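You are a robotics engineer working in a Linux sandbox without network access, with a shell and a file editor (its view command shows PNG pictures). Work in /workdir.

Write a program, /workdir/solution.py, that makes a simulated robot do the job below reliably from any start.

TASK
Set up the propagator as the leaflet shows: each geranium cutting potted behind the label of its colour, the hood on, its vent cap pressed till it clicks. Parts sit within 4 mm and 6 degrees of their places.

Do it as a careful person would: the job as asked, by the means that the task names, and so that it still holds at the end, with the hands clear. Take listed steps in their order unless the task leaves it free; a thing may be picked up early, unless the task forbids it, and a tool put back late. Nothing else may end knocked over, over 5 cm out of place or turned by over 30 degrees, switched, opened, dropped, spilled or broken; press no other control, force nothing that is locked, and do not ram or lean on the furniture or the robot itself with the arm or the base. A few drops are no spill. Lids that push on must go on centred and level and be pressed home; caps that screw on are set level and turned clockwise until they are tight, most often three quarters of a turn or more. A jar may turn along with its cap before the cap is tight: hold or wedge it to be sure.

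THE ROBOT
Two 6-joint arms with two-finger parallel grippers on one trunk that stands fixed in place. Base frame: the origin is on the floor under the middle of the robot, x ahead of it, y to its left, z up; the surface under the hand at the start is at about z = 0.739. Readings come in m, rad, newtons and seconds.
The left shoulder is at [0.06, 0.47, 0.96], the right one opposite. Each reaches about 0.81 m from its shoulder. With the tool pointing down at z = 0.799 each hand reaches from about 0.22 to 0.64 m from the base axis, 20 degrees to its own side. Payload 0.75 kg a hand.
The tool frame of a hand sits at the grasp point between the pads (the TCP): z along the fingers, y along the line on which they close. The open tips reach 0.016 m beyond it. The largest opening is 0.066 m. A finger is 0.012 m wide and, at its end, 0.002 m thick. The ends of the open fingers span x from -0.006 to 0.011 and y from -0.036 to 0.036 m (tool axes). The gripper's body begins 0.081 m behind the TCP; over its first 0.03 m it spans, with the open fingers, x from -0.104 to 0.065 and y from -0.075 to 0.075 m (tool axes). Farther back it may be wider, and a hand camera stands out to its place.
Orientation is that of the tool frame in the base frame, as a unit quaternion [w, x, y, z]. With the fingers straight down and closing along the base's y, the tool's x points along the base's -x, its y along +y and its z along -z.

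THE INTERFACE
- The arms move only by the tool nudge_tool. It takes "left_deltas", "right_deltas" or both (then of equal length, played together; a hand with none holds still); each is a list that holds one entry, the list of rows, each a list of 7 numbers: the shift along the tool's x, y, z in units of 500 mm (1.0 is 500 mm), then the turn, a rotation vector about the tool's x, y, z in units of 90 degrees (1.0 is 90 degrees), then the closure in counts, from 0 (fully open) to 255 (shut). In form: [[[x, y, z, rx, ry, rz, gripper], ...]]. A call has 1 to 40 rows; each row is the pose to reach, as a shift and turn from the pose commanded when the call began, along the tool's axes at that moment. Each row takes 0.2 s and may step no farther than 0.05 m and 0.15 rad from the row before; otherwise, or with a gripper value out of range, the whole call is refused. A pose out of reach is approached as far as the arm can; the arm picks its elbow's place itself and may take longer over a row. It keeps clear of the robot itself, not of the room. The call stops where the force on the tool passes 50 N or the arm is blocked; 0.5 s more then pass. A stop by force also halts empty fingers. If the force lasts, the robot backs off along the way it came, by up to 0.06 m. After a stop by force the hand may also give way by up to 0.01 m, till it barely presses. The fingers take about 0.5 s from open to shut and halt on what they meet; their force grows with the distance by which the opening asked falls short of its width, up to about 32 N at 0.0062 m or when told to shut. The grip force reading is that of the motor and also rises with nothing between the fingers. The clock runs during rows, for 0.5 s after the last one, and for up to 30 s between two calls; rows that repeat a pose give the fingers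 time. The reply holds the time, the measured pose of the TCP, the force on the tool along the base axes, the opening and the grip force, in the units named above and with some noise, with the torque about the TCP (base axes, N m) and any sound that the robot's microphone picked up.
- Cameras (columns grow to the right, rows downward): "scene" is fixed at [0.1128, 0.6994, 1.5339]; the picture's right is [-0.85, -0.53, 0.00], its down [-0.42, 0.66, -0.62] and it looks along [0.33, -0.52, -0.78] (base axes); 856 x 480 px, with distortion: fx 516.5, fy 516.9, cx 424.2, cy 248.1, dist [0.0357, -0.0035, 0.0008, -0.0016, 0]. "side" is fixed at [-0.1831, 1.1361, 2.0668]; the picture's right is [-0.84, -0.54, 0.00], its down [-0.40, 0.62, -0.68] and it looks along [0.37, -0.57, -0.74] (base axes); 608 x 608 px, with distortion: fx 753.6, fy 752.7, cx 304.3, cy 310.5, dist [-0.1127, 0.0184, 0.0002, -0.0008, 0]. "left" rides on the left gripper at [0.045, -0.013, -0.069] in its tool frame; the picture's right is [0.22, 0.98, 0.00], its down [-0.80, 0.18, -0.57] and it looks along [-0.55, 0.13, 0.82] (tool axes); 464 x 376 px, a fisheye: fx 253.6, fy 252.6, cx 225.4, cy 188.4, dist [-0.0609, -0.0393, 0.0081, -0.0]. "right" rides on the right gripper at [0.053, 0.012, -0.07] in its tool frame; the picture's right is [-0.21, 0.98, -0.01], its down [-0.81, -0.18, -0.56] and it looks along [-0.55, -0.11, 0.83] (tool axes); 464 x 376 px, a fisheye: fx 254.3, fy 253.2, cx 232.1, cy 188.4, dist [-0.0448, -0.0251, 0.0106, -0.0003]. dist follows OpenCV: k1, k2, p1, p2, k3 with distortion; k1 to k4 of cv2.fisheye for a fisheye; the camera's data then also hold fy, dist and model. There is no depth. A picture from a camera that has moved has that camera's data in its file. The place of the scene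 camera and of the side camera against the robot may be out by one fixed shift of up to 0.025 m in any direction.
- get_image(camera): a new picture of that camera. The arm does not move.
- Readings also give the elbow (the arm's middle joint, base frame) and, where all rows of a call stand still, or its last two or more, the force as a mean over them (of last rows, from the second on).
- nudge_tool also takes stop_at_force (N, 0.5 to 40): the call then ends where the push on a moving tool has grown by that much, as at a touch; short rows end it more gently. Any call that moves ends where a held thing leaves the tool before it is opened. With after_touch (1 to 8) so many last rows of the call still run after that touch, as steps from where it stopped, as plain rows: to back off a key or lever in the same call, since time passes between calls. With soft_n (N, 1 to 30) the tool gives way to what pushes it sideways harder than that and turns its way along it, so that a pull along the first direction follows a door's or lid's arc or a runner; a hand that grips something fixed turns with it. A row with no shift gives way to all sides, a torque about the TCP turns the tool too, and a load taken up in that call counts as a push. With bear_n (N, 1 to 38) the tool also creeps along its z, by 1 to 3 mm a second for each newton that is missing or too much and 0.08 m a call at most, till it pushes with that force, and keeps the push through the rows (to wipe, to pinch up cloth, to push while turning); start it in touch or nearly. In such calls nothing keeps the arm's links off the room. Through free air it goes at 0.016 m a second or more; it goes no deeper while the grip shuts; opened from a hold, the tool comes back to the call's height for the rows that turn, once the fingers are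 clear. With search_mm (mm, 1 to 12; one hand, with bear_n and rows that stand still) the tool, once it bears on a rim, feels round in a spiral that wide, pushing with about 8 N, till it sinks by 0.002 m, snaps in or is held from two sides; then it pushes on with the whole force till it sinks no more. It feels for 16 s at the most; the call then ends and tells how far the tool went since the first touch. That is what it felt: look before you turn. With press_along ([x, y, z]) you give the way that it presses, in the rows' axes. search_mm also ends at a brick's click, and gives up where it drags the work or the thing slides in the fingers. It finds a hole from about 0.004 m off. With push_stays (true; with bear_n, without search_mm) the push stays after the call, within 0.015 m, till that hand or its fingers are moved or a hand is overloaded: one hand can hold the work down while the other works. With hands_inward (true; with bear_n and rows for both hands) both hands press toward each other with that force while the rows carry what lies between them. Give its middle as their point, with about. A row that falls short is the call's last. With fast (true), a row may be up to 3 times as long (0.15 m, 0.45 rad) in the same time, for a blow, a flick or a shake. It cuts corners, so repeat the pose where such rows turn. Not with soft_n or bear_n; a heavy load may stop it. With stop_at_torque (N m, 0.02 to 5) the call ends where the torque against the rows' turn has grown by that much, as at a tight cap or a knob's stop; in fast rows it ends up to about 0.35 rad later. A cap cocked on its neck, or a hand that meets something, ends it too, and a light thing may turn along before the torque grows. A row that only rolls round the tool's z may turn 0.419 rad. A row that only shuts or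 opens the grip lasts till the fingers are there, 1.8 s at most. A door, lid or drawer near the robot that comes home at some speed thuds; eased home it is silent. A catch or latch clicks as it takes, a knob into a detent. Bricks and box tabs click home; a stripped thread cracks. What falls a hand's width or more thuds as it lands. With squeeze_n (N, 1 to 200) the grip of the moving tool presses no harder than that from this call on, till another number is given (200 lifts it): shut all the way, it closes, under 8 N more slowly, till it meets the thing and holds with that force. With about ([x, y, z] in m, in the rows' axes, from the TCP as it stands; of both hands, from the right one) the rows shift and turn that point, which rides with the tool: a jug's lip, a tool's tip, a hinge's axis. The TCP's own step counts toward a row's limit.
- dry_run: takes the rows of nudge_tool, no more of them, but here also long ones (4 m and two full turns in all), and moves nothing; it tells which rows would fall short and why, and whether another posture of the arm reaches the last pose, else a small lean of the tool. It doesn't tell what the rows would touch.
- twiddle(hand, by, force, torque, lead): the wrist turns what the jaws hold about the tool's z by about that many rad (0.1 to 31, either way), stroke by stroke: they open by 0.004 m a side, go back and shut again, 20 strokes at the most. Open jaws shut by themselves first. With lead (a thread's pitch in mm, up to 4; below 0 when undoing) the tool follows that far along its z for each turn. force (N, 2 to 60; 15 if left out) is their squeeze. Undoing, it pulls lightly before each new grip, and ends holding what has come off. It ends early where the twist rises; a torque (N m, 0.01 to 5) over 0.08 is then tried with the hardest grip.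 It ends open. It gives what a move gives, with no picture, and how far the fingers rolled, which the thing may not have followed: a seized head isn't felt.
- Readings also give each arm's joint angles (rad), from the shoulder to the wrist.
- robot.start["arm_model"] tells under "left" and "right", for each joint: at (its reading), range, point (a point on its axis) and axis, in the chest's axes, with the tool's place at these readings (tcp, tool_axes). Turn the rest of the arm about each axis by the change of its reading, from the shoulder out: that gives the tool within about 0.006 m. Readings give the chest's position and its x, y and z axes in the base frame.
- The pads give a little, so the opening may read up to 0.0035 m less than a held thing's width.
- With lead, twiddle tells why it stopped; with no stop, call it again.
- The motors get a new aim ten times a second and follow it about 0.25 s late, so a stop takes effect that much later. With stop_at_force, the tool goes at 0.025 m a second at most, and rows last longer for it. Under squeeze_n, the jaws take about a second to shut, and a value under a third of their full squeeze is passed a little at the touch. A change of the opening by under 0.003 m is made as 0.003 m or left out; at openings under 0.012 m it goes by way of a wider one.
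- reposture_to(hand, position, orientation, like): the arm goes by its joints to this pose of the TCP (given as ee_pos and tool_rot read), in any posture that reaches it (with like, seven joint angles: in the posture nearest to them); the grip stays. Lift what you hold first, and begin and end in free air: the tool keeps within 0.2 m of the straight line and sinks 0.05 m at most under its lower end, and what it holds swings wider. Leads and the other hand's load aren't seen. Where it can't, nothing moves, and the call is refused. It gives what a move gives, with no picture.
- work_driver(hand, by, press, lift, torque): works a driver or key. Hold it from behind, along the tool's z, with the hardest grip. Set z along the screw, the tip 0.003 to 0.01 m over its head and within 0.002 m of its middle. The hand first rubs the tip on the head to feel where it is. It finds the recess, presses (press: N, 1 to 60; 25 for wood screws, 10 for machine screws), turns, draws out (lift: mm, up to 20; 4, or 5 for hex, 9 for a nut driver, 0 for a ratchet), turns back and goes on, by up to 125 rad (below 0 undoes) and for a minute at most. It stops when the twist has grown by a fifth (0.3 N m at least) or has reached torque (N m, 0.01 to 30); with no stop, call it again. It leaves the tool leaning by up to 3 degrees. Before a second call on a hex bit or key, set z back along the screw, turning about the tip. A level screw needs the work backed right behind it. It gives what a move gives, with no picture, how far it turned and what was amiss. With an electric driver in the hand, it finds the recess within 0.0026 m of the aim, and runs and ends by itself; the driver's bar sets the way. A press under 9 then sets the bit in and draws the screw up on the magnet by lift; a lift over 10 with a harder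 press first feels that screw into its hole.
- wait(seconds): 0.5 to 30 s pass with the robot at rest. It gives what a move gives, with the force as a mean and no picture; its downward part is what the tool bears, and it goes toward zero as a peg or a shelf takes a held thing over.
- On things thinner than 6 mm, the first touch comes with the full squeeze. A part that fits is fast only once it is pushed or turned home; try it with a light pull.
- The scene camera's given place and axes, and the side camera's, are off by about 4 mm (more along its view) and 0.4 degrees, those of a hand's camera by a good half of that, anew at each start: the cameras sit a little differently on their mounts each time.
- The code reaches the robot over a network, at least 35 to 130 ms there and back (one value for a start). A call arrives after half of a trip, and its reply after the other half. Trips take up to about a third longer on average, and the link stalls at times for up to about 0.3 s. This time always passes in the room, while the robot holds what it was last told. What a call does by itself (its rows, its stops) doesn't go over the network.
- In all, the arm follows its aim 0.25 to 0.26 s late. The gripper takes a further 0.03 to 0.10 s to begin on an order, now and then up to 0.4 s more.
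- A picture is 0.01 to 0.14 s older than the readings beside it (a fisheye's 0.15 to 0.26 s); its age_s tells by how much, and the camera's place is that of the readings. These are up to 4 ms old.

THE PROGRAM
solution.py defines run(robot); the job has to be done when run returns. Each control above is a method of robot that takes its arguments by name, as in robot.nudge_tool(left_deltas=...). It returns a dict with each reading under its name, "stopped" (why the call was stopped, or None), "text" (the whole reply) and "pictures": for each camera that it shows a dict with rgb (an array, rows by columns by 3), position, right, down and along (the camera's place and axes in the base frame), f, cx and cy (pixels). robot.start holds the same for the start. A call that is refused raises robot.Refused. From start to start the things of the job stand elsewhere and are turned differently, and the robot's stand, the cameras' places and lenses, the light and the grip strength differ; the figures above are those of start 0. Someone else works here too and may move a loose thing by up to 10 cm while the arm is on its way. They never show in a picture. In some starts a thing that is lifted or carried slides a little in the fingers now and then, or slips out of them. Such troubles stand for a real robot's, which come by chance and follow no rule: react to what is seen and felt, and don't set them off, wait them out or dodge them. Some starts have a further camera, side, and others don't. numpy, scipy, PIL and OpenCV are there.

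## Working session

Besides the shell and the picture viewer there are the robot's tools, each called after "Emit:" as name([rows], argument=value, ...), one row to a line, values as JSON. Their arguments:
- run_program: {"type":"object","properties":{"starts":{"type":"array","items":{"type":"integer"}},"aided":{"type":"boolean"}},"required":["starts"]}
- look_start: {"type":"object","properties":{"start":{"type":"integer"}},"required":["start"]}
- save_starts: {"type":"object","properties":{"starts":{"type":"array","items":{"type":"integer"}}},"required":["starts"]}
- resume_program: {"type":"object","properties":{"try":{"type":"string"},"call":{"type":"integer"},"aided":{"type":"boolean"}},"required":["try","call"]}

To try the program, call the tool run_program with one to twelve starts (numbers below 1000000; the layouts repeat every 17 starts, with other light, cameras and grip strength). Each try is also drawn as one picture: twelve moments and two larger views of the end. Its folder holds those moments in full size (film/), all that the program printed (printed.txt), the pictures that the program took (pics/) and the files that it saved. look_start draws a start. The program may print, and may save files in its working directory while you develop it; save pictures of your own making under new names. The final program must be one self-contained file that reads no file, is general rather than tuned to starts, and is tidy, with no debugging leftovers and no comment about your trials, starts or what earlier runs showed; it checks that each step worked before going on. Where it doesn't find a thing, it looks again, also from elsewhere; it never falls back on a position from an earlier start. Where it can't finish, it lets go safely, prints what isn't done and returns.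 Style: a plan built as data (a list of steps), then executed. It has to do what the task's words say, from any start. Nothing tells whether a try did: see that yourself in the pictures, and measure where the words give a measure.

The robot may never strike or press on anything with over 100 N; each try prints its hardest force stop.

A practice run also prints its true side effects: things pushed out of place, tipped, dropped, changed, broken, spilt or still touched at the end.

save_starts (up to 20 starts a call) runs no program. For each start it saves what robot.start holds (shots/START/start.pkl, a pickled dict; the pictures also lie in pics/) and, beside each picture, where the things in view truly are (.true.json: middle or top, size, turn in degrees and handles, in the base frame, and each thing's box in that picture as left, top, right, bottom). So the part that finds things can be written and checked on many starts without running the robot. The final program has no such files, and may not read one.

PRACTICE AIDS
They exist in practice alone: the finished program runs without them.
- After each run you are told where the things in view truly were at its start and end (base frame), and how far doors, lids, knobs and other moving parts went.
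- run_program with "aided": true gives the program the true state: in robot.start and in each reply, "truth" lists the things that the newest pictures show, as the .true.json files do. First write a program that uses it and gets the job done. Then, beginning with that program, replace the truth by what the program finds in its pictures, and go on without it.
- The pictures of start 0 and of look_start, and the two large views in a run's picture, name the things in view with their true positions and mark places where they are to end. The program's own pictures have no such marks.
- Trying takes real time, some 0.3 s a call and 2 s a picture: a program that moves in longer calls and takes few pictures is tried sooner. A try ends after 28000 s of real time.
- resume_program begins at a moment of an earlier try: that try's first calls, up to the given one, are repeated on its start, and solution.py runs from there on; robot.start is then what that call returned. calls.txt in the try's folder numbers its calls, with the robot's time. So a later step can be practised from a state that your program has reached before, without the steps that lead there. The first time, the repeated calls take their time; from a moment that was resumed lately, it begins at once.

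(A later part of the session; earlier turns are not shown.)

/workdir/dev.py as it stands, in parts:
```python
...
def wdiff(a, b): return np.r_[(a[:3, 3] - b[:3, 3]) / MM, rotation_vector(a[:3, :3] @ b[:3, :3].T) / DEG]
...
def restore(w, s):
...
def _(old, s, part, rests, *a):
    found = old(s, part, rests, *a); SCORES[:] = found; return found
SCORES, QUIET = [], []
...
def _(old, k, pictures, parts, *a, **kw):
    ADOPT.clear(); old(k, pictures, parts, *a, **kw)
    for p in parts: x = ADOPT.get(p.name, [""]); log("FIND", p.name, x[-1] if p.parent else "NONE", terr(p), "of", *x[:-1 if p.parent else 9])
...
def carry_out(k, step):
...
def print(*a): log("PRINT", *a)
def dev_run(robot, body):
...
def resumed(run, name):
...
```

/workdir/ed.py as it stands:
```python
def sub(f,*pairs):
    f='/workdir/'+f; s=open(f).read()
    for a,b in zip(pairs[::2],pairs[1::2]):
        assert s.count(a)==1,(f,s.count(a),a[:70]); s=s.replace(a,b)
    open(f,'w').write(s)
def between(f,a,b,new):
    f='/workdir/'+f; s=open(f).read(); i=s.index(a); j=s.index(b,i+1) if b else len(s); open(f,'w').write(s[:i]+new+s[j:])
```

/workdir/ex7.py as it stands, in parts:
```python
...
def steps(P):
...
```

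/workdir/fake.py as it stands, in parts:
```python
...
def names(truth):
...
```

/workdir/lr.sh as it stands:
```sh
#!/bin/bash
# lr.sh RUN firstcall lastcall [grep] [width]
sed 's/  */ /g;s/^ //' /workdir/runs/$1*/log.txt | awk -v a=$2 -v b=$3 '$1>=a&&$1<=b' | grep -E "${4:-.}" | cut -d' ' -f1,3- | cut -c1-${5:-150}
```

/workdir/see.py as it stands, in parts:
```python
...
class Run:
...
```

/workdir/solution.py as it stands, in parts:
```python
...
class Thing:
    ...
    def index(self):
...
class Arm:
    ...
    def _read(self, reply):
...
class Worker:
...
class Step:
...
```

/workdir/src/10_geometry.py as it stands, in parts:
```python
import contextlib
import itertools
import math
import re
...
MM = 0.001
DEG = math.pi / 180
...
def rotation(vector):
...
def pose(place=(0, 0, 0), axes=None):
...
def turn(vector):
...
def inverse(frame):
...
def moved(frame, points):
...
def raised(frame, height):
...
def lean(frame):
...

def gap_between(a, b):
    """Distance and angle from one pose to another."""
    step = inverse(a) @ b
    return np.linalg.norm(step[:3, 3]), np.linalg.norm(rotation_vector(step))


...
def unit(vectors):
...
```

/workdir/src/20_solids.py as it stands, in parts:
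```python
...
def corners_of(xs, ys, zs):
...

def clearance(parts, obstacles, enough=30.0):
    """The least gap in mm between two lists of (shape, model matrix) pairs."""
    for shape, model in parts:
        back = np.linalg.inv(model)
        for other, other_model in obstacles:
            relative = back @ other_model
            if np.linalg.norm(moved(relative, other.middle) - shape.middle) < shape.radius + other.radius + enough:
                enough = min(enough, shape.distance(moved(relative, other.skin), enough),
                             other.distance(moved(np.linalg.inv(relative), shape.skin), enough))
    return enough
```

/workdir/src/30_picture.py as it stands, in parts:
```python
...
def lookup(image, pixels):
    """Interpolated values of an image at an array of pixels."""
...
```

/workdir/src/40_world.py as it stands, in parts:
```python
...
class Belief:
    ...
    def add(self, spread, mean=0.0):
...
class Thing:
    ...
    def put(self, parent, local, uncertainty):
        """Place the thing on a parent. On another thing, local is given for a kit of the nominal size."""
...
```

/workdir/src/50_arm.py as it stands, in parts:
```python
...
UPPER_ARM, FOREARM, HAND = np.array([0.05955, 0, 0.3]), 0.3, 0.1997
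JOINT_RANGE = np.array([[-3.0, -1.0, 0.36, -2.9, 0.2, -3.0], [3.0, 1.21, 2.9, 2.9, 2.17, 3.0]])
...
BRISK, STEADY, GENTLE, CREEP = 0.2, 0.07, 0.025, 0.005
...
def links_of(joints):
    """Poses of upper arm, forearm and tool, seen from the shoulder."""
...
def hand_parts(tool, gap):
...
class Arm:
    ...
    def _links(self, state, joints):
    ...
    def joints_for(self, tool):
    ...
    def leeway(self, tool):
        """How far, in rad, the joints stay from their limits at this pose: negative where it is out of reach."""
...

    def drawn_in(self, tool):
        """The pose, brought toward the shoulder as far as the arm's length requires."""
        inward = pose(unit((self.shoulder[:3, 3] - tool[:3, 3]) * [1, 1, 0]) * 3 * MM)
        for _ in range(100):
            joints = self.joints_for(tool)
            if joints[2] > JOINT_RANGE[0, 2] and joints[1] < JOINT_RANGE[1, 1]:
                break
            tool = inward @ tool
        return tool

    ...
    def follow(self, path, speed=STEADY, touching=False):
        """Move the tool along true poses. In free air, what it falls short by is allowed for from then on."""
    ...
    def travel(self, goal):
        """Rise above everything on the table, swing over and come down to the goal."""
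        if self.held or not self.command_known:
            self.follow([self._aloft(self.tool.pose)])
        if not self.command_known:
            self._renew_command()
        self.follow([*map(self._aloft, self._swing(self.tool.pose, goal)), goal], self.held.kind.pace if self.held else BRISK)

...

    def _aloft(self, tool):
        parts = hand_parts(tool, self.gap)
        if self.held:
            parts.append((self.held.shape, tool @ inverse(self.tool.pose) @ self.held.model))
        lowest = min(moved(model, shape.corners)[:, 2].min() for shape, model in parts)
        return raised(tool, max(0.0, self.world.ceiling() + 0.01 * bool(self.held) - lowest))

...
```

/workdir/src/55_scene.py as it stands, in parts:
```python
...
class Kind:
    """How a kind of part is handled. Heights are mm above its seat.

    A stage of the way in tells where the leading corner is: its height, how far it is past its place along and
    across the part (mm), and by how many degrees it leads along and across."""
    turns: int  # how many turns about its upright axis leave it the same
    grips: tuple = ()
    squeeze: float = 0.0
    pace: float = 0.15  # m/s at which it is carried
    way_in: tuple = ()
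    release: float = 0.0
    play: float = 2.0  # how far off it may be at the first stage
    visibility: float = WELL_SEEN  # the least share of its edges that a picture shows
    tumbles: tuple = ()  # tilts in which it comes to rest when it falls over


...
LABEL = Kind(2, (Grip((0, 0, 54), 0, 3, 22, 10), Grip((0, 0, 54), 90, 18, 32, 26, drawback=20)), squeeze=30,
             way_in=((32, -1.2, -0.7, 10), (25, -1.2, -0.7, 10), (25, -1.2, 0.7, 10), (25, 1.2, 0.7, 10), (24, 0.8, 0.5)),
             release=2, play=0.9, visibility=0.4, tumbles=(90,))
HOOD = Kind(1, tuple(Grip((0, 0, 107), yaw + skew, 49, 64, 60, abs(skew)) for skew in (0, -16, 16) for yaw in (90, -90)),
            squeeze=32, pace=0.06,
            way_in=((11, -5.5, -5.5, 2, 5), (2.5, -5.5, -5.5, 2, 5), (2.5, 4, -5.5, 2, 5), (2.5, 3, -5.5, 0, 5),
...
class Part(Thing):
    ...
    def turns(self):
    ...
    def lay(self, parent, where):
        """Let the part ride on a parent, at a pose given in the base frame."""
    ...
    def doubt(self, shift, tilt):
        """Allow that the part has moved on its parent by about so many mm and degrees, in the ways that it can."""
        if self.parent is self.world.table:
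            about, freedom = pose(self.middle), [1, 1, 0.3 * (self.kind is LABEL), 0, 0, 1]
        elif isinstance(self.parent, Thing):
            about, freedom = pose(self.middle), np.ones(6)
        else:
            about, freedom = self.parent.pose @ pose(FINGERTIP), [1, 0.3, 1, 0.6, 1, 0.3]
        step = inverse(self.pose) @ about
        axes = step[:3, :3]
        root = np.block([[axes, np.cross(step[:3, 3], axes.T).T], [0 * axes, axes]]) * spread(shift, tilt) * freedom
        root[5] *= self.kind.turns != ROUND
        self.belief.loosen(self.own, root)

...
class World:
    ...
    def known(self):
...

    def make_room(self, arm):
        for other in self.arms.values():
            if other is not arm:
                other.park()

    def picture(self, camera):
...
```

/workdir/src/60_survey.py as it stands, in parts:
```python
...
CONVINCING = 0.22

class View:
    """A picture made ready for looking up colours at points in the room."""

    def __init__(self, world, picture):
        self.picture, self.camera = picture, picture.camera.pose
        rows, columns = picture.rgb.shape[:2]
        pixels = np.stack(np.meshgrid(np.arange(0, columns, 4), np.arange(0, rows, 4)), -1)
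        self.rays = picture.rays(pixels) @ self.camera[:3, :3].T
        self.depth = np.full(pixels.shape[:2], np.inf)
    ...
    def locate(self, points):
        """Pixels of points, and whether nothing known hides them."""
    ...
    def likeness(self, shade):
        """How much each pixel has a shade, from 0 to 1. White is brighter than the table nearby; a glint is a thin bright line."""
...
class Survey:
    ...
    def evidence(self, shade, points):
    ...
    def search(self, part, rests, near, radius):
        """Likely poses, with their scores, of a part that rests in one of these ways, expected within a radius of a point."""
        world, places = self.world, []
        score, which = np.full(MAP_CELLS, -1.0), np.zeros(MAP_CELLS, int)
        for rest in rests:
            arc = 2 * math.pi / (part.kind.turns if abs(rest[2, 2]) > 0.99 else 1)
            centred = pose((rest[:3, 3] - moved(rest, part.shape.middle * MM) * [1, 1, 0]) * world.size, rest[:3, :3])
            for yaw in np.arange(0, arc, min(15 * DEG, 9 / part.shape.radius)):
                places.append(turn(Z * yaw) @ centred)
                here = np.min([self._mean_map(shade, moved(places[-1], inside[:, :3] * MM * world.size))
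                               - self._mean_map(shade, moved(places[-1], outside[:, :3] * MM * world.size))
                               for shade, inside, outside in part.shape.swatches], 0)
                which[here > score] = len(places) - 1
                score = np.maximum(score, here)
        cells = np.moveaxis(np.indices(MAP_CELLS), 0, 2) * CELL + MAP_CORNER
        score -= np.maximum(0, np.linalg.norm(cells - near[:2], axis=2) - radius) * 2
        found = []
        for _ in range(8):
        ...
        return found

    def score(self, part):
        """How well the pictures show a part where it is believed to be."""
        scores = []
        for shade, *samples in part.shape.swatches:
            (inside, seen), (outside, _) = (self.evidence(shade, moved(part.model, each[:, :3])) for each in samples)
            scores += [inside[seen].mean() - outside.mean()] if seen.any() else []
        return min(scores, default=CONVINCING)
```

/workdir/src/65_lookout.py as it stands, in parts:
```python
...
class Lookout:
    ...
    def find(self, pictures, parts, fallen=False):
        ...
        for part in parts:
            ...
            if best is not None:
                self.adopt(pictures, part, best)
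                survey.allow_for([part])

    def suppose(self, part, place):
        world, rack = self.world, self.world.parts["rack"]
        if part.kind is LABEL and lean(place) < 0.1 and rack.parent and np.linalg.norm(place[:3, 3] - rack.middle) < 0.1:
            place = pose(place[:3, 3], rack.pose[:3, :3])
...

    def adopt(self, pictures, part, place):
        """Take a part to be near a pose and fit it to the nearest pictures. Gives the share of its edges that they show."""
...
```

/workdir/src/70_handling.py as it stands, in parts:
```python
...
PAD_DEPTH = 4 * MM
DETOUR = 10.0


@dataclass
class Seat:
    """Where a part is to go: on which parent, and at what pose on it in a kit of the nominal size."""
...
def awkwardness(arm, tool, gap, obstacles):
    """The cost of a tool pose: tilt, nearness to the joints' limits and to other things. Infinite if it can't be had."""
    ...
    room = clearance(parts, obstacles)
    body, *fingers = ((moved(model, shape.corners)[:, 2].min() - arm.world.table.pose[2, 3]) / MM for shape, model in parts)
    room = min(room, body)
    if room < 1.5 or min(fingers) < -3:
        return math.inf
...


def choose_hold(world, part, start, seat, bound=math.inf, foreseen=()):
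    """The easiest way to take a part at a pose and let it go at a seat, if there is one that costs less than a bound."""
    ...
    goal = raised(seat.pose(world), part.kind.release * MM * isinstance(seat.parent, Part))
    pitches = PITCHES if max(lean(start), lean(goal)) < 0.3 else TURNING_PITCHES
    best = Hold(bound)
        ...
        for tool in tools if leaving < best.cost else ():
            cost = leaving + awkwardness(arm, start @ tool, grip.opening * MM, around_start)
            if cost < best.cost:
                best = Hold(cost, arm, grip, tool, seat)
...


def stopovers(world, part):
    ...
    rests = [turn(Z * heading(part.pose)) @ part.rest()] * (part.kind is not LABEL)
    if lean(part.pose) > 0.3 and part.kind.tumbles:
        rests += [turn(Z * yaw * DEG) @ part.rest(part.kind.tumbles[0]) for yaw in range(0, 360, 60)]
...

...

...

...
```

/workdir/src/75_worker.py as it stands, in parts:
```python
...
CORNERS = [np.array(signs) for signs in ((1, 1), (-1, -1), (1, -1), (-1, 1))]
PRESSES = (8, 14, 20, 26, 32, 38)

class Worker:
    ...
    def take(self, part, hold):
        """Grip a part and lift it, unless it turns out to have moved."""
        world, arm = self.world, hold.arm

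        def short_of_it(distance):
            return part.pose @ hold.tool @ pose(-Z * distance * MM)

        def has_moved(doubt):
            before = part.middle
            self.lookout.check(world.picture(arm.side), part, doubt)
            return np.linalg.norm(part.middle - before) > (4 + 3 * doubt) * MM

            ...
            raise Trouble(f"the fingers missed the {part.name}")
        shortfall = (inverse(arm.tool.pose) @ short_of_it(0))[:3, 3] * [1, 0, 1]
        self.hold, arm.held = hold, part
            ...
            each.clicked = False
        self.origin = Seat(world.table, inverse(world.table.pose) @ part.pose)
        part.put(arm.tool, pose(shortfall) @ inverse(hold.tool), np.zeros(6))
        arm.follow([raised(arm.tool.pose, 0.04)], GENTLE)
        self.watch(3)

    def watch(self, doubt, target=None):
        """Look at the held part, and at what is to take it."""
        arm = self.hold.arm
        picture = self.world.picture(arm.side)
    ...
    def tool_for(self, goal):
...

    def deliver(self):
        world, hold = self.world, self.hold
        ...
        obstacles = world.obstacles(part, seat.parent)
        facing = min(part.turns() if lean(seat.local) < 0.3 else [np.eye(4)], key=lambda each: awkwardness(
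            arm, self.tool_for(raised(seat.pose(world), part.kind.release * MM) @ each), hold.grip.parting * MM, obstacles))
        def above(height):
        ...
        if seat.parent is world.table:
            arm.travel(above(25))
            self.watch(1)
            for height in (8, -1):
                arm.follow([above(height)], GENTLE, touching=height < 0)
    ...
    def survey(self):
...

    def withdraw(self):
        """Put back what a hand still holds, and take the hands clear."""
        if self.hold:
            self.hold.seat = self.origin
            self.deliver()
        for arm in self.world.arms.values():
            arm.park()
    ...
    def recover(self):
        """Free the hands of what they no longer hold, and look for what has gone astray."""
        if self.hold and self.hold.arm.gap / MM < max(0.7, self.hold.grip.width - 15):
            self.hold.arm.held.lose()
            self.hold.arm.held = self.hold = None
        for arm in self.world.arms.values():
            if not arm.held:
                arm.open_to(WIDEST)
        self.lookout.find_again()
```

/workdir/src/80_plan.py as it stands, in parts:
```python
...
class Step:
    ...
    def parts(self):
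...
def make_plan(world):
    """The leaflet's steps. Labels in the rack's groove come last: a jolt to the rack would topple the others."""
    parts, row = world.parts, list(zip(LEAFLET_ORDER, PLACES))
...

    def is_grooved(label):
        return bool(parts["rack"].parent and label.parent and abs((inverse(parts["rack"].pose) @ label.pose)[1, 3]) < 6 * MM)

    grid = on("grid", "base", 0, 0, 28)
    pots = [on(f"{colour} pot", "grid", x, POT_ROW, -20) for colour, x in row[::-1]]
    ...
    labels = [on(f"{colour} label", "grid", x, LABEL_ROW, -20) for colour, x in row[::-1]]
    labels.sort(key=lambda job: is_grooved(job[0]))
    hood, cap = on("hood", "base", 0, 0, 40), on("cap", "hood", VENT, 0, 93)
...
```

```bash
cd /workdir && python - <<'E'
from ed import *
sub('src/10_geometry.py','import itertools\n','import heapq\nimport itertools\n')
sub('src/50_arm.py','''    def drawn_in(self, tool):''','''    def overhang(self, tool):
        """How far out from the shoulder the arm's weight lies: the mean of elbow, wrist and tool."""
        _, fore, hand = links_of(self.joints_for(tool))
        return sum(math.hypot(*point[:2]) for point in (fore[:3, 3], moved(fore, Z * FOREARM), hand[:3, 3])) / 3

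    def drawn_in(self, tool):''')
sub('src/55_scene.py','''    way_in: tuple = ()
''','''    overhang: float = math.inf  # of the arm, up to which the shoulder is sure to lift it
    way_in: tuple = ()
''','squeeze=32, pace=0.06,','squeeze=32, pace=0.06, overhang=0.465,')
open('src/70_handling.py','a').write('''

def choose_slide(world, arm):
    """Tool poses that slide the held part over the table until it can be lifted, or as near to that as there is room."""
    part, tool, obstacles = arm.held, arm.tool.pose, world.obstacles()
    middle, load = part.middle, [(part.shape, part.model), *hand_parts(tool, arm.gap)]

    def shift(cell):
        return pose(middle + np.r_[cell[:2], 0] * 0.012, rotation(Z * cell[2] * 3 * DEG)) @ pose(-middle)

    def room_and_depth(cell):
        shifted = [(shape, shift(cell) @ model) for shape, model in load]
        return clearance(shifted, obstacles, 12), moved(shifted[0][1], part.shape.corners)[:, 0].max()

    here = (0, 0, 0)
    first_room, first_depth = room_and_depth(here)
    first = best = (arm.overhang(tool), [here])
    frontier, seen = [first], {here}
    while frontier and best[0] > part.kind.overhang:
        overhang, path = heapq.heappop(frontier)
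        room, depth = room_and_depth(path[-1])
        if room >= first_room and depth < first_depth + ROOM_BEHIND and overhang < first[0] + 0.015:
            best = min(best, (overhang, path))
            for cell in set(itertools.product(*(range(each - 1, each + 2) for each in path[-1]))) - seen:
                seen.add(cell)
                if abs(cell[2]) <= 6 and arm.leeway(shift(cell) @ tool) > 0:
                    heapq.heappush(frontier, (arm.overhang(shift(cell) @ tool), path + [cell]))
    return [shift(cell) @ tool for cell in best[1][1:]]


''')
sub('src/70_handling.py','DETOUR = 10.0\n','DETOUR = 10.0\nROOM_BEHIND = 0.03  # how much nearer to the leaflet a part may be slid\n')
E
tail -c 300 src/70_handling.py | cat -A | tail -5; grep -n -B4 "^def choose_slide" src/70_handling.py; cat fake.py | head -40
cat > t27.py <<'E'
from see import *
for run in sys.argv[1:]:
    try: r=Run(run); w=r.w; restore(w,r.d['checks']['seat grid'])
    except Exception as e: print(run,'skip'); continue
    w.tabletop=ConvexHull(np.vstack([moved(p.model,p.shape.corners)[:,:2] for p in w.known()])).equations
    plan=make_plan(w)
    for s in plan:
        if s.action=='seat':
            p,seat=s.arguments
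            if p.name=='hood': break
            p.lay(seat.parent,seat.pose(w))
    h=choose_hold(w,p,p.pose,seat); a=h.arm; a.joints=a.joints_for(p.pose@h.tool); a.gap=.048; a.held=p; t=time.time(); path=choose_slide(w,a); T=a.tool.pose
    print(run,'pitch %.0f over %.3f'%(180-lean(T)/DEG,a.overhang(T)),'-> %.3f'%a.overhang(path[-1]) if path else '',wdiff(path[-1],T)[[0,1,5]].round() if path else '',len(path),'%.0fs'%(time.time()-t),'seat %.3f'%a.overhang(raised(seat.pose(w),.1)@h.tool))
E
python t27.py 015_start34 017_start18 017_start19 019_start20 015_start21 016_start22 019_start23 017_start24 017_start25 019_start26 019_start27 019_start28 015_start29 019_start30 019_start31 019_start33
```

```text
                if abs(cell[2]) <= 6 and arm.leeway(shift(cell) @ tool) > 0:$
                    heapq.heappush(frontier, (arm.overhang(shift(cell) @ tool), path + [cell]))$
    return [shift(cell) @ tool for cell in best[1][1:]]$
$
$
96-                best, bound = first, first.cost + second.cost
97-    return best
98-
99-
100:def choose_slide(world, arm):
from off import *
class FakeRobot:
    def __init__(s,n): s.start=pickle.load(open(f'/workdir/shots/{n}/start.pkl','rb'))
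def truth_of(n):
    T={}
    for f in glob.glob(f'/workdir/shots/{n}/pics/*.true.json'):
        for t in json.load(open(f))['things']: T[(t['name'],*t['centre'])]=t
    return list(T.values())
def names(truth):
    out={}; pots=sorted([t for t in truth if 'clay' in t['name']],key=lambda t:t['centre'][1])
    for c,t in zip(LEAFLET_ORDER,pots): out[c+' pot']=t
    for t in truth:
        w=t['name'].split()
        if w[-1] in('cutting','label'): out[w[0]+' '+w[-1]]=t
        elif w[-1] in('base','grid','hood','cap'): out[w[-1]]=t
    return out
def true_world(n):
    w=World(FakeRobot(n)); N=names(truth_of(n)); w.belief.mean[w.size_index]=N['base']['size'][0]/.302; w.belief.mean[w.table.index]=N['base']['foot_top_z'][0]
    for k,t in N.items():
        T=footT(t); T[2,3]=0.0055*('label' in k)
        if k=='base' and T[1,0]>0: T=T@turn(Z*np.pi)
        w.parts[k].put(w.table,T,np.zeros(6))
    return w
015_start34 pitch 50 over 0.534 -> 0.464 [ 12. 192.  -3.] 18 0s seat 0.369
017_start18 pitch 55 over 0.532 -> 0.465 [ -0. 121.  -9.] 11 0s seat 0.362
017_start19 pitch 50 over 0.533 -> 0.504 [24. 84.  0.] 7 1s seat 0.409
019_start20 pitch 45 over 0.519 -> 0.462 [  0. 109. -12.] 9 0s seat 0.394
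015_start21 pitch 28 over 0.460   0 0s seat 0.304
016_start22 pitch 28 over 0.460   0 0s seat 0.314
019_start23 pitch 28 over 0.492 -> 0.459 [-24.  25.  -6.] 2 0s seat 0.304
017_start24 pitch 40 over 0.505 -> 0.460 [-48. 587.  18.] 55 2s seat 0.370
017_start25 pitch 40 over 0.517 -> 0.491 [-12.  36.  -3.] 3 1s seat 0.412
019_start26 pitch 28 over 0.471 -> 0.457 [-12.  12.  -3.] 1 0s seat 0.341
019_start27 pitch 50 over 0.542 -> 0.454 [ -0. 251.   9.] 23 0s seat 0.409
019_start28 pitch 21 over 0.452   0 0s seat 0.321
015_start29 pitch 21 over 0.457   0 0s seat 0.304
019_start30 pitch 55 over 0.535 -> 0.455 [ 12. 286.  12.] 24 0s seat 0.406
019_start31 pitch 65 over 0.550 -> 0.466 [-25. 190.  12.] 16 1s seat 0.417
019_start33 pitch 14 over 0.450   0 0s seat 0.322
```

```bash
cd /workdir && python - <<'E'
from ed import *
sub('src/55_scene.py','overhang=0.465','overhang=0.472')
sub('src/70_handling.py','if abs(cell[2]) <= 6 and arm','if cell[1] <= 22 and abs(cell[2]) <= 6 and arm',
'''            cost = leaving + awkwardness(arm, start @ tool, grip.opening * MM, around_start)
''','''            strain = max(0.0, arm.overhang(start @ tool) - part.kind.overhang) / 0.003
            cost = leaving + strain + awkwardness(arm, start @ tool, grip.opening * MM, around_start)
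''','clearance(shifted, obstacles, 12)','clearance(shifted, obstacles, 10)')
E
python t27.py 015_start34 017_start18 017_start19 019_start20 019_start23 017_start24 017_start25 019_start26 019_start27 019_start30 019_start31
```

```text
015_start34 pitch 55 over 0.530 -> 0.471 [  0. 132.   0.] 11 0s seat 0.365
017_start18 pitch 55 over 0.532 -> 0.469 [  0.  98. -18.] 8 0s seat 0.362
017_start19 pitch 55 over 0.529 -> 0.494 [ 36. 120.   3.] 11 1s seat 0.405
019_start20 pitch 50 over 0.515 -> 0.471 [  0.  73. -12.] 6 0s seat 0.390
019_start23 pitch 45 over 0.479 -> 0.462 [-12.  12.  -3.] 1 0s seat 0.292
017_start24 pitch 45 over 0.498 -> 0.471 [-12.  48.   3.] 4 0s seat 0.364
017_start25 pitch 50 over 0.507 -> 0.492 [ 0. 36.  0.] 3 1s seat 0.402
019_start26 pitch 28 over 0.471   0 0s seat 0.341
019_start27 pitch 50 over 0.542 -> 0.472 [ 12. 204.   0.] 19 0s seat 0.409
019_start30 pitch 55 over 0.535 -> 0.471 [ 24. 239.   6.] 20 0s seat 0.406
019_start31 pitch 65 over 0.550 -> 0.469 [-25. 179.   9.] 15 0s seat 0.417
```

```bash
cd /workdir && python - <<'E'
from ed import *
sub('src/20_solids.py','''def clearance(parts''','''def lowest(parts):
    return min(moved(model, shape.corners)[:, 2].min() for shape, model in parts)


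def clearance(parts''')
sub('src/10_geometry.py','''def gap_between(a, b):''','''def is_upright(frame):
    return lean(frame) < 0.3


def gap_between(a, b):''')
sub('src/50_arm.py','''        lowest = min(moved(model, shape.corners)[:, 2].min() for shape, model in parts)
''','','bool(self.held) - lowest))','bool(self.held) - lowest(parts)))')
sub('src/55_scene.py','''        if self.parent is self.world.table:
            about''','''        if self.parent is self.world.table and not is_upright(self.pose):
            about, freedom = pose(self.middle), [1, 1, 0.3, 0.3, 0.3, 1]
        elif self.parent is self.world.table:
            about''','''    def make_room(self, arm):''','''    def off_groove(self, label):
        """The way from the rack's groove to a label that stands on the rack."""
        rack = self.parts["rack"]
        if label.kind is not LABEL or not (rack.parent and label.parent and is_upright(label.pose)):
            return np.zeros(3)
        return rack.pose[:3, 1] * (inverse(rack.pose) @ label.pose)[1, 3]

    def make_room(self, arm):''')
between('src/60_survey.py','    def score(self, part):',None,'''    def score(self, part):
        """How well the pictures show a part's first shade where the part is believed to be."""
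        scores = []
        for shade, *samples in part.shape.swatches:
            if shade == part.shape.swatches[0][0]:
                (inside, seen), (outside, _) = (self.evidence(shade, moved(part.model, each[:, :3])) for each in samples)
                scores += [inside[seen].mean() - outside.mean()] if seen.any() else []
        return min(scores, default=CONVINCING)

    def is_reversed(self, label):
        """Whether the word that belongs on a label's upper half shows on what is taken for its lower half."""
        halves = [corners_of(range(-4, 5), [0], range(bottom, bottom + 19)) for bottom in (7, 37)]
        unrest = np.zeros(2)
        for view in self.views:
            sights = [view.locate(moved(label.model, half)) for half in halves]
            if all(seen.all() for _, seen in sights):
                unrest += [lookup(view.picture.plain, pixels).std(0).sum() for pixels, _ in sights]
        return unrest[0] > unrest[1]


''')
sub('src/65_lookout.py','''                self.adopt(pictures, part, best)
''','''                self.adopt(pictures, part, best)
                if part.kind is LABEL and not is_upright(best) and survey.is_reversed(part):
                    self.adopt(pictures, part, pose(2 * part.middle - part.pose[:3, 3], part.pose[:3, :3]) @ turn(X * math.pi))
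''','lean(place) < 0.1','is_upright(place)')
sub('src/70_handling.py','''((moved(model, shape.corners)[:, 2].min() - arm.world.table.pose[2, 3]) / MM for shape, model in parts)''','''((lowest([part]) - arm.world.table.pose[2, 3]) / MM for part in parts)''','min(fingers) < -3','min(fingers) < -8',
'max(lean(start), lean(goal)) < 0.3','is_upright(start) and is_upright(goal)','lean(part.pose) > 0.3','not is_upright(part.pose)')
sub('src/75_worker.py','''        world, arm = self.world, hold.arm

        def short_of_it(distance):
            return part.pose @ hold.tool @ pose(-Z * distance * MM)
''','''        world, arm = self.world, hold.arm
        aside = world.off_groove(part)
        berth = unit(aside) * BERTH * (np.linalg.norm(aside) > 6 * MM)

        def short_of_it(distance):
            tool = part.pose @ hold.tool
            sunk = world.table.pose[2, 3] - 2 * MM - lowest(hand_parts(tool, 0))
            return pose(berth + Z * max(0.0, sunk)) @ tool @ pose(-Z * distance * MM)
''','''@ short_of_it(0))[:3, 3] * [1, 0, 1]''','''@ part.pose @ hold.tool)[:3, 3] * [1, 0, 1]''',
'''        self.origin = Seat(world.table, inverse(world.table.pose) @ part.pose)
        part.put(arm.tool, pose(shortfall) @ inverse(hold.tool), np.zeros(6))
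        arm.follow([raised(arm.tool.pose, 0.04)], GENTLE)
''','''        self.origin = Seat(world.table, inverse(world.table.pose) @ part.pose)
        part.put(arm.tool, pose(shortfall) @ inverse(hold.tool), np.zeros(6))
        slide = choose_slide(world, arm)
        if slide:
            self.origin.local = slide[-1] @ inverse(arm.tool.pose) @ self.origin.local
            arm.follow([raised(tool, 6 * MM) for tool in slide], GENTLE, touching=True)
        arm.follow([pose(3 * berth + Z * height) @ arm.tool.pose for height in (0.01, 0.04)], GENTLE)
''','PRESSES =','BERTH = 2 * MM  # by which a label is kept off the rack\'s rail: a jolt to the rack would topple the others\nPRESSES =',
'lean(seat.local) < 0.3','is_upright(seat.local)',
'''            arm.travel(above(25))
            self.watch(1)
''','''            if not self.is_over(seat):
                arm.travel(above(25))
            self.watch(1)
''','''    def deliver(self):''','''    def is_over(self, seat):
        distance, angle = gap_between(self.hold.arm.held.pose, seat.pose(self.world))
        return distance < 0.05 and angle < 0.3

    def deliver(self):''',
'''        facing = min(part.turns() if is_upright(seat.local) else [np.eye(4)], key=lambda each: awkwardness(''','''        turns = part.turns() if is_upright(seat.local) and seat is not self.origin else [np.eye(4)]
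        facing = min(turns, key=lambda each: awkwardness(''',
'''    def withdraw(self):
        """Put back what a hand still holds, and take the hands clear."""
        if self.hold:
            self.hold.seat = self.origin
            self.deliver()
''','''    def put_back(self):
        self.hold.seat = self.origin
        self.deliver()

    def withdraw(self):
        if self.hold:
            self.put_back()
''','''        """Free the hands of what they no longer hold, and look for what has gone astray."""''','''        """Free the hands of what they no longer hold or couldn't lift, and look for what has gone astray."""''',
'''            self.hold.arm.held = self.hold = None
''','''            self.hold.arm.held = self.hold = None
        if self.hold and self.is_over(self.origin):
            self.put_back()
''')
sub('src/80_plan.py','''"""The leaflet's steps. Labels in the rack's groove come last: a jolt to the rack would topple the others."""''','''"""The leaflet's steps. The labels that stand freest on the rack, and could topple, come first."""''',
'''    def is_grooved(label):
        return bool(parts["rack"].parent and label.parent and abs((inverse(parts["rack"].pose) @ label.pose)[1, 3]) < 6 * MM)

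''','','is_grooved(job[0])','-np.linalg.norm(world.off_groove(job[0]))')
E
cat src/30_picture.py src/40_world.py | grep -n "def \|class " ; cat t20.py; sh lr.sh 019_start20 420 434 'ROUTE|CHECK|FIND|PRINT'
```

```text
3:class Picture:
6:    def __init__(self, name, data):
23:    def _radius(self, angle):
32:    def _usable_area(self):
43:    def project(self, points):
54:    def rays(self, pixels):
63:    def smooth(self, blur):
68:    def shows(self, pixels):
72:def lookup(image, pixels):
83:class Belief:
86:    def __init__(self):
90:    def add(self, spread, mean=0.0):
97:    def reset(self, index, spread, mean=0.0):
102:    def loosen(self, index, root):
105:    def root(self, index):
113:def spread(shift, tilt):
118:class Frame:
121:    def __init__(self, belief, index, at):
125:    def pose(self):
129:def slopes(function, state, index):
139:class Thing:
142:    def __init__(self, world, name, shape, scaled=True):
149:    def put(self, parent, local, uncertainty):
155:    def index(self):
158:    def at(self, state):
164:    def model_at(self, state):
171:    def pose(self):
175:    def model(self):
179:    def middle(self):
# colour score of true peak vs best false peak for white things
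from t14 import *
import gc
out={}
for d in sorted(sum((glob.glob(f'runs/{a}*') for a in sys.argv[2:]),[])):
    if not os.path.exists(d+'/dev.pkl'): continue
    r=Run(os.path.basename(d)); pics,N=survey_pics(r); w=r.w; restore(w,r.d['checks']['seat grid']); off=w.parts['base'].middle-N['base']['centre']
    for a in w.arms.values(): a.forget_jitter()
    if '017_start33' in d:
        for k in ('rack','red label'): w.parts[k].parent=None
        Lookout(w).find(pics,[w.parts['rack'],w.parts['red label']])
    for k in sys.argv[1].split(','):
        p=w.parts[k]; par,p.parent=p.parent,None; S=Survey(w,pics,w.standing())
        c=S.search(p,[p.rest(0,6*(p.kind is LABEL))],*Lookout(w).whereabouts(p)); p.parent=par
        e=[np.linalg.norm((T[:3,3]-off-N[k]['centre'])[:2])/MM for s,T in c]
        i=np.argmin(e); out.setdefault(k,[]).append('%.0f@%.0f/%.0f'%(100*c[i][0],e[i],100*c[int(i==0)][0]))
    del r,pics,w,S; gc.collect()
for k,v in out.items(): print(k,*v)
422 === CHECKPOINT seat red label
422 ROUTE red label 5.1 ('left', 14, 0.0, False) 0s
424 PRINT seat red label: the red label is not where it was
433 FIND red label 0.97+0.96 err[ 4.2 -1.6 -0.8] yaw-2 tilt 90/95 of 9.00+0.26 9.00+0.26 9.00+0.37 9.00+0.19 9.00+0.10 9.00+0.27 9.00+0.16 9.00+0.23 0
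433 ROUTE red label inf None 4s
433 PRINT seat red label: no hand can get at the red label
```

```bash
cd /workdir && (python t20.py "white label" 016_start22 017_start1 017_start24 017_start25 019 &) ; sleep 8; python - <<'E'
from ed import *
between('src/60_survey.py','    def likeness(self, shade):','        result = 1','''    def likeness(self, shade):
        """How much each pixel has a shade, from 0 to 1. White is brighter than the table nearby; a glint may be a mere line."""
        hue, chroma, brightness = self.features
        if shade in ("white", "glint"):
            weight = np.exp(-(brightness / 0.25) ** 2 - (chroma / 0.15) ** 2)
            level = cv2.GaussianBlur(weight * brightness, (0, 0), 16) / (cv2.GaussianBlur(weight, (0, 0), 16) + 0.01)
            lines = cv2.morphologyEx(cv2.dilate(brightness, np.ones((3, 3))), cv2.MORPH_TOPHAT, np.ones((11, 11)))
            brightness = np.maximum(2.5 * (brightness - level), 5 * lines * (shade == "glint"))
''')
E
python t20.py "white label" 016_start22 017_start1 017_start24 017_start25 019; sleep 5
```

```text
white label 71@2/52 86@3/44 55@2/41 90@2/58 94@4/44 92@8/44 85@1/54 76@2/50 47@1/42 76@6/31 86@3/29 88@1/40 71@3/44
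white label 65@2/50 75@3/38 61@9/37 86@2/57 94@4/42 67@8/36 73@1/55 59@5/45 53@3/43 59@0/36 83@3/32 74@1/42 66@1/42
```

```bash
cd /workdir && python - <<'E'
from ed import *
between('src/60_survey.py','    def likeness(self, shade):','        result = 1','''    def likeness(self, shade):
        """How much each pixel has a shade, from 0 to 1. White is brighter than the table nearby; a glint is a thin bright line."""
        hue, chroma, brightness = self.features
        if shade == "white":
            weight = np.exp(-(brightness / 0.25) ** 2 - (chroma / 0.15) ** 2)
            level = cv2.GaussianBlur(weight * brightness, (0, 0), 16) / (cv2.GaussianBlur(weight, (0, 0), 16) + 0.01)
            brightness = 2.5 * (brightness - level)
        if shade == "glint":
            brightness = 5 * cv2.morphologyEx(cv2.dilate(brightness, np.ones((3, 3))), cv2.MORPH_TOPHAT, np.ones((11, 11)))
''')
sub('src/60_survey.py','''class View:''','''def swatches_of(part, place):
    """What only glints while it stands shows its whole white face when it lies."""
    return [("white" if shade == "glint" and not is_upright(place) else shade, *samples)
            for shade, *samples in part.shape.swatches]


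class View:''','outside in part.shape.swatches], 0)','outside in swatches_of(part, rest)], 0)','''        scores = []
        for shade, *samples in part.shape.swatches:
            if shade == part.shape.swatches[0][0]:''','''        swatches, scores = swatches_of(part, part.pose), []
        for shade, *samples in swatches:
            if shade == swatches[0][0]:''')
sub('dev.py','SCORES[:] = found','SCORES.extend(found)','ADOPT.clear(); old','ADOPT.clear(); SCORES.clear(); old')
E
cat > ex11.py <<'E'
def body(robot):
    w = resumed(RUN, STEP); w.tabletop = pickle.load(open(f"/workdir/runs/{RUN}/dev.pkl", "rb"))["checks"]["tabletop"]
    for a in w.arms.values(): a._read(robot.r.start)
    k = Worker(w); plan = make_plan(w); names = list(map(str, plan))
    for s in [plan[names.index(n)] for n in [STEP] + MORE]:
        if not carry_out(k, s): break
    carry_out(k, Step("withdraw"))
def run(robot): dev_run(robot, body)
E
cat > rs.sh <<'E'
# rs.sh RUN "step" "['more steps']"
cd /workdir; (cat src/*.py dev.py; echo; echo "RUN, STEP, MORE = '$1', '$2', ${3:-[]}"; cat ex11.py) > solution.py
E
sh rs.sh 019_start20 "seat red label"
```

```text
(no output)
```

Emit:
resume_program(try="019_start20", call=422, aided=true)

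```text
start 20: the program ran to its end; ended at 1037 s after 115 calls; force stops 0; side effects: none; picture: runs/022_start20/film.png
truly, at the start (base frame, m): propagator base middle [0.501, 0.128, 0.769], turned -86.0 degrees; pot grid middle [0.356, 0.111, 0.75], turned -91.0 degrees; clay pot middle [0.33, 0.309, 0.772], turned -77.0 degrees; red geranium cutting middle [0.485, -0.154, 0.795], turned -123.0 degrees; red plant label middle [0.605, 0.401, 0.782], turned -133.0 degrees; clay pot middle [0.325, 0.464, 0.772], turned -55.0 degrees; white geranium cutting middle [0.424, -0.177, 0.795], turned -61.0 degrees; white plant label middle [0.535, 0.327, 0.782], turned 51.0 degrees; clay pot middle [0.459, 0.365, 0.772], turned -165.0 degrees; pink geranium cutting middle [0.434, -0.094, 0.795], turned -73.0 degrees; pink plant label middle [0.556, 0.372, 0.782], turned -123.0 degrees; clay pot middle [0.43, 0.452, 0.772], turned -85.0 degrees; purple geranium cutting middle [0.344, -0.085, 0.795], turned -105.0 degrees; purple plant label middle [0.627, 0.437, 0.782], turned 62.0 degrees; clear hood middle [0.652, 0.111, 0.802], turned -86.0 degrees; vent cap middle [0.632, -0.142, 0.755], turned -84.0 degrees
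truly, at the end (base frame, m): propagator base middle [0.473, 0.096, 0.769], turned -82.0 degrees; pot grid middle [0.473, 0.096, 0.778], turned -82.0 degrees; clay pot middle [0.49, 0.066, 0.779], turned -127.0 degrees; red geranium cutting middle [0.471, 0.2, 0.807], turned -165.0 degrees; red plant label middle [0.499, 0.311, 0.748], turned 171.0 degrees; clay pot middle [0.471, 0.197, 0.779], turned -8.0 degrees; white geranium cutting middle [0.484, 0.129, 0.807], turned 149.0 degrees; white plant label middle [0.432, 0.123, 0.784], turned -82.0 degrees; clay pot middle [0.48, 0.13, 0.779], turned 175.0 degrees; pink geranium cutting middle [0.49, 0.065, 0.807], turned 44.0 degrees; pink plant label middle [0.443, 0.058, 0.784], turned 99.0 degrees; clay pot middle [0.499, 0.0, 0.779], turned -16.0 degrees; purple geranium cutting middle [0.5, 0.0, 0.807], turned -61.0 degrees; purple plant label middle [0.452, -0.007, 0.784], turned -82.0 degrees; clear hood middle [0.652, 0.111, 0.802], turned -86.0 degrees; vent cap middle [0.632, -0.142, 0.755], turned -84.0 degrees
```

```bash
cd /workdir; sh lr.sh 022 0 200 'ROUTE|FIND|PRINT|shut|INSERT|SEAT|SLIDE|Error|red label n' 130 | head -60
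```

```text
0 ROUTE red label 5.1 ('left', 14, 0.0, False) 0s
2 look#1 l red label n1 0.05 err[-30.7 17.8 31.3] yaw-14 tilt 0/95
2 look#1 l red label n1 0.10 err[-30.7 17.8 31.3] yaw-14 tilt 0/95
2 PRINT seat red label: the red label is not where it was
11 FIND red label 9.00+0.99 err[ 3.8 -1.9 0.1] yaw0 tilt 94/95 of 0.41+0.28 0.38+0.28 0.35+0.15 0.34+0.24 0.32+0.16 0.32+0.37 0.28
11 ROUTE red label 24.3 ('left', 110, 20, array([455. , 415. , 1.4])) 4s
13 look#7 l red label n1 0.75 err[ 3.5 -2.6 0.1] yaw-0 tilt 94/95
16 look#8 l red label n1 0.95 err[ 2.8 -2.2 0.5] yaw-0 tilt 95/95
18 look#9 l red label n1 0.93 err[ 2.9 -2.2 0.5] yaw0 tilt 95/95
21 shut gap 16.6
23 look#10 l red label n1 0.79 err[ 2.5 -2.7 0.7] yaw1 tilt 95/95
31 look#11 l red label n1 0.82 err[ 5.4 -1.7 4.7] yaw3 tilt 164/165
31 SLIDE red label [-2 -1 -4] tilt 165 left 5
55 look#12 l red label n0 None err[-70.1 88.9 0.3] yaw-51 tilt 90/90
60 look#13 l red label n1 0.0 err[-70.1 88.9 0.3] yaw-51 tilt 90/90
60 look#13 l red label n1 0.0 err[-70.1 88.9 0.3] yaw-51 tilt 90/90
60 PRINT seat red label: the red label is not where it was
69 FIND red label 9.00+0.96 err[ 3.7 -3.2 0.3] yaw-0 tilt 90/90 of 0.60+0.42 0.48+0.42 0.43+0.28 0.40+0.13 0.35+0.15 0.35+0.29 0.3
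69 ROUTE red label inf None 3s
69 PRINT seat red label: no hand can get at the red label
78 FIND red label 9.00+0.98 err[ 2.9 -3.2 0.5] yaw-0 tilt 90/90 of 0.57+0.52 0.56+0.48 0.48+0.16 0.48+0.20 0.44+0.56 0.44+0.18 0.4
78 ROUTE red label inf None 3s
78 PRINT seat red label: no hand can get at the red label
87 FIND red label 9.00+0.98 err[ 3. -3.1 0.8] yaw0 tilt 90/90 of 0.56+0.45 0.55+0.16 0.53+0.32 0.47+0.23 0.46+0.23 0.44+0.21 0.43+
87 ROUTE red label inf None 3s
87 PRINT seat red label: no hand can get at the red label
96 FIND red label 9.00+0.99 err[ 2.9 -3. 0.8] yaw-0 tilt 90/90 of 0.59+0.46 0.55+0.31 0.52+0.33 0.49+0.27 0.47+0.18 0.44+0.15 0.42
96 ROUTE red label inf None 3s
96 PRINT seat red label: no hand can get at the red label
105 FIND red label 9.00+0.98 err[ 2.8 -3.4 0.8] yaw-0 tilt 90/90 of 0.55+0.35 0.53+0.25 0.52+0.42 0.48+0.23 0.48+0.19 0.47+0.21 0.
105 ROUTE red label inf None 3s
105 PRINT seat red label: no hand can get at the red label
114 FIND red label 9.00+0.98 err[ 2.4 -3.6 0.9] yaw-0 tilt 90/90 of 0.51+0.35 0.49+0.42 0.47+0.15 0.47+0.21 0.46+0.18 0.45+0.25 0.
114 ROUTE red label inf None 3s
114 PRINT seat red label: no hand can get at the red label
```

```bash
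cd /workdir && sh lr.sh 022 19 58 'move|TEXT' 130; python - <<'E'
import pickle,numpy as np
np.set_printoptions(precision=2,suppress=True,linewidth=200)
D=pickle.load(open('/workdir/runs/022_start20/dev.pkl','rb'))
for k in range(22,40):
    n,kw,r=D['calls'][k-1]
    if 'left_ee_pos' in r: print(k,len(kw['left_deltas'][0]),np.array(r['left_ee_pos']),np.delete(r['left_joint angles'],2))
E
```

```text
19 move l [659.8 368.8 8. ] miss [ 0.7 -0.1 0.5 0.3 -0.3 -0.1] F [-13.1 1.2 2.4]
20 move l [661.5 367.2 -0.6] miss [ 0.6 0.9 6.1 0.2 -0.1 -0.1] F [-20.3 5.1 11. ]
22 move l [666. 368.6 45.7] miss [ 1.2 -0.2 -0.9 -0.1 -0.1 0.2] F [-0.6 0. -4.6]
24 move l [667.2 368.4 155.5] miss [ 1.4 -0.7 0.5 0. -0.3 0. ] F [ 3.2 -0.2 -3.8]
26 TEXT nudge_tool left hand out of reach, approached as far as the arm can: row 12 (row 12: joint 4 at its end (1 is at the shoul
27 TEXT nudge_tool left hand out of reach, approached as far as the arm can: row 1 (row 1: joint 4 at its end (1 is at the shoulde
28 TEXT nudge_tool left hand out of reach, approached as far as the arm can: row 2 (row 2: joint 4 at its end (1 is at the shoulde
29 TEXT nudge_tool left hand out of reach, approached as far as the arm can: row 1 (row 1: joint 4 at its end (1 is at the shoulde
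30 move l [409. 388.5 23.3] miss [315.6 -16.2 217.9 97. 10. 120.2] F [-10.5 1.8 1. ]
32 TEXT nudge_tool left hand out of reach, approached as far as the arm can: row 14 (row 14: the arm is stretched; short by 0.009 
40 TEXT nudge_tool left hand out of reach, approached as far as the arm can: row 16 (row 16: joint 4 at its end (1 is at the shoul
41 TEXT nudge_tool left hand out of reach, approached as far as the arm can: row 2 (row 2: joint 4 at its end (1 is at the shoulde
41 move l [409. 388.4 6.1] miss [ 114.1 -230.2 184.6 83.5 -9.9 105.5] F [ 3.7 -2.8 -6. ]
42 TEXT nudge_tool left hand out of reach, approached as far as the arm can: row 16 (row 16: joint 2 at its end (1 is at the shoul
47 TEXT nudge_tool left hand out of reach, approached as far as the arm can: row 15 (row 15: joint 2 at its end (1 is at the shoul
48 TEXT nudge_tool left hand out of reach, approached as far as the arm can: row 2 (row 2: joint 2 at its end (1 is at the shoulde
49 TEXT nudge_tool the left wrist leant on something, up to 14 N
50 move l [409. 388.4 -2.9] miss [ 165.7 -154.5 200.3 96.1 -16.7 140.5] F [ 4.6 -4.3 -5.5]
51 TEXT nudge_tool heard: thud
52 TEXT nudge_tool left hand out of reach, approached as far as the arm can: row 13 (row 13: joint 5 at its end (1 is at the shoul
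53 TEXT nudge_tool left hand out of reach, approached as far as the arm can: row 2 (row 2: joint 5 at its end (1 is at the shoulde
53 move l [558.6 242.7 218.4] miss [-42.7 154.8 165.8 19.1 -14.2 93.8] F [-7.7 5.6 1.3]
56 TEXT nudge_tool left hand out of reach, approached as far as the arm can: row 1 (row 1: joint 5 at its end (1 is at the shoulde
56 move l [497.1 412. 390.2] miss [ 0.1 -0.3 0.7 0.2 0.2 0.1] F [-0.4 -0.1 -0.5]
22 11 [0.66 0.38 0.8 ] [0.1  0.93 0.97 0.2  1.02 2.61]
24 10 [0.66 0.38 0.91] [0.1  0.83 0.79 0.18 1.3  2.66]
25 20 [0.66 0.53 0.92] [ 0.11  0.65  1.32 -0.99  0.87  1.11]
26 20 [0.73 0.42 0.95] [ 0.09  0.65  1.53 -3.05  0.42  2.83]
27 20 [0.73 0.41 0.95] [ 0.1   0.65  1.53 -3.05  0.43  2.83]
28 20 [0.73 0.4  0.97] [ 0.12  0.65  1.52 -3.06  0.49  2.94]
29 20 [0.73 0.39 0.97] [ 0.13  0.65  1.51 -3.07  0.46  2.94]
30 1 [0.73 0.39 0.97] [ 0.13  0.65  1.51 -3.07  0.46  2.94]
32 20 [0.58 0.6  1.25] [ 0.1   0.94  0.26 -1.95  1.72  0.66]
33 20 [0.56 0.56 1.14] [ 0.21  0.39  1.57 -1.78  1.54  1.66]
34 20 [0.55 0.52 1.09] [ 0.25  0.27  2.01 -2.12  1.35  2.27]
35 20 [0.54 0.46 1.05] [ 0.28  0.33  2.18 -2.42  1.43  2.69]
36 20 [0.56 0.38 1.02] [ 0.46  0.47  2.07 -2.36  1.47  2.66]
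37 20 [0.56 0.29 0.98] [ 0.65  0.69  1.84 -2.24  1.55  2.62]
38 20 [0.57 0.2  0.96] [ 0.79  0.81  1.6  -2.15  1.5   2.45]
39 20 [0.54 0.17 0.94] [ 0.74  0.66  1.92 -2.54  1.25  2.74]
```

```bash
cd /workdir && python - <<'E'
from ed import *
between('src/50_arm.py','''        self.follow([*map(self._aloft, self._swing''','    def _aloft(self','''        swing = np.linspace(*(self.joints_for(self.drawn_in(self._aloft(tool))) for tool in (self.tool.pose, goal)), 13)
        path = [self._aloft(self._links(self.belief.mean, joints)[2]) for joints in np.clip(swing, *JOINT_RANGE)]
        self.follow([*path, goal], self.held.kind.pace if self.held else BRISK)

''')
sub('src/75_worker.py','''        turns = part.turns() if is_upright(seat.local) and seat is not self.origin else [np.eye(4)]
        facing = min(turns, key=lambda each: awkwardness(
            arm, self.tool_for(raised(seat.pose(world), part.kind.release * MM) @ each), hold.grip.parting * MM, obstacles))

        def above(height):
            return self.tool_for(raised(seat.pose(world), height * MM) @ facing)

''','''
        def drawbacks(facing):
            tool = self.tool_for(raised(seat.pose(world), part.kind.release * MM) @ facing)
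            return awkwardness(arm, tool, hold.grip.parting * MM, obstacles), -arm.leeway(tool)

        def above(height):
            return self.tool_for(raised(seat.pose(world), height * MM) @ facing)

        facing = np.eye(4) if seat is self.origin else min(part.turns(), key=drawbacks)
''')
E
sh rs.sh 019_start20 "seat red label"
```

```text
(no output)
```

Emit:
resume_program(try="019_start20", call=422, aided=true)

```text
start 20: the program ran to its end; ended at 919 s after 80 calls; force stops 0; side effects: none; picture: runs/023_start20/film.png
truly, at the start (base frame, m): propagator base middle [0.501, 0.128, 0.769], turned -86.0 degrees; pot grid middle [0.356, 0.111, 0.75], turned -91.0 degrees; clay pot middle [0.33, 0.309, 0.772], turned -77.0 degrees; red geranium cutting middle [0.485, -0.154, 0.795], turned -123.0 degrees; red plant label middle [0.605, 0.401, 0.782], turned -133.0 degrees; clay pot middle [0.325, 0.464, 0.772], turned -55.0 degrees; white geranium cutting middle [0.424, -0.177, 0.795], turned -61.0 degrees; white plant label middle [0.535, 0.327, 0.782], turned 51.0 degrees; clay pot middle [0.459, 0.365, 0.772], turned -165.0 degrees; pink geranium cutting middle [0.434, -0.094, 0.795], turned -73.0 degrees; pink plant label middle [0.556, 0.372, 0.782], turned -123.0 degrees; clay pot middle [0.43, 0.452, 0.772], turned -85.0 degrees; purple geranium cutting middle [0.344, -0.085, 0.795], turned -105.0 degrees; purple plant label middle [0.627, 0.437, 0.782], turned 62.0 degrees; clear hood middle [0.652, 0.111, 0.802], turned -86.0 degrees; vent cap middle [0.632, -0.142, 0.755], turned -84.0 degrees
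truly, at the end (base frame, m): propagator base middle [0.499, 0.129, 0.769], turned -87.0 degrees; pot grid middle [0.499, 0.129, 0.778], turned -87.0 degrees; clay pot middle [0.513, 0.097, 0.779], turned -132.0 degrees; red geranium cutting middle [0.505, 0.232, 0.807], turned -180.0 degrees; red plant label middle [0.457, 0.227, 0.784], turned -87.0 degrees; clay pot middle [0.506, 0.229, 0.779], turned -6.0 degrees; white geranium cutting middle [0.511, 0.163, 0.807], turned 144.0 degrees; white plant label middle [0.461, 0.16, 0.784], turned -87.0 degrees; clay pot middle [0.51, 0.162, 0.779], turned 170.0 degrees; pink geranium cutting middle [0.513, 0.097, 0.807], turned 38.0 degrees; pink plant label middle [0.465, 0.094, 0.784], turned 93.0 degrees; clay pot middle [0.516, 0.03, 0.779], turned -22.0 degrees; purple geranium cutting middle [0.517, 0.031, 0.807], turned -66.0 degrees; purple plant label middle [0.469, 0.028, 0.784], turned -87.0 degrees; clear hood middle [0.652, 0.111, 0.802], turned -86.0 degrees; vent cap middle [0.632, -0.142, 0.755], turned -84.0 degrees
```

```bash
cd /workdir; sh lr.sh 023 0 200 'ROUTE|FIND|PRINT|shut|INSERT|SEAT|SLIDE|Error|TEXT' 100 | head -40
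```

```text
0 ROUTE red label 5.1 ('left', 14, 0.0, False) 0s
2 PRINT seat red label: the red label is not where it was
11 FIND red label 9.00+0.98 err[ 3.3 -1.6 -0.8] yaw-0 tilt 94/95 of 0.41+0.34 0.39+0.25 0.38+0.26 0.
11 ROUTE red label 24.2 ('left', 110, 20, array([455. , 415. , 1.4])) 5s
21 shut gap 16.2
33 ROUTE red label 28.5 ('left', 55, 20, False) 1s
40 PRINT seat red label: the red label is not where it was
50 FIND red label 9.00+0.99 err[ 2.7 -2.5 0.5] yaw-0 tilt 90/90 of 0.43+0.15 0.34+0.12 0.32+0.11 0.3
50 ROUTE red label 28.5 ('left', 55, 20, False) 1s
60 shut gap 16.2
74 INSERT red label True [-0.9 0.9 1.8]
78 SEAT red label True [-0.8 0.4 -0.6] 0 err[ 5.3 -2. 0.8] yaw-0 tilt 0/1
```

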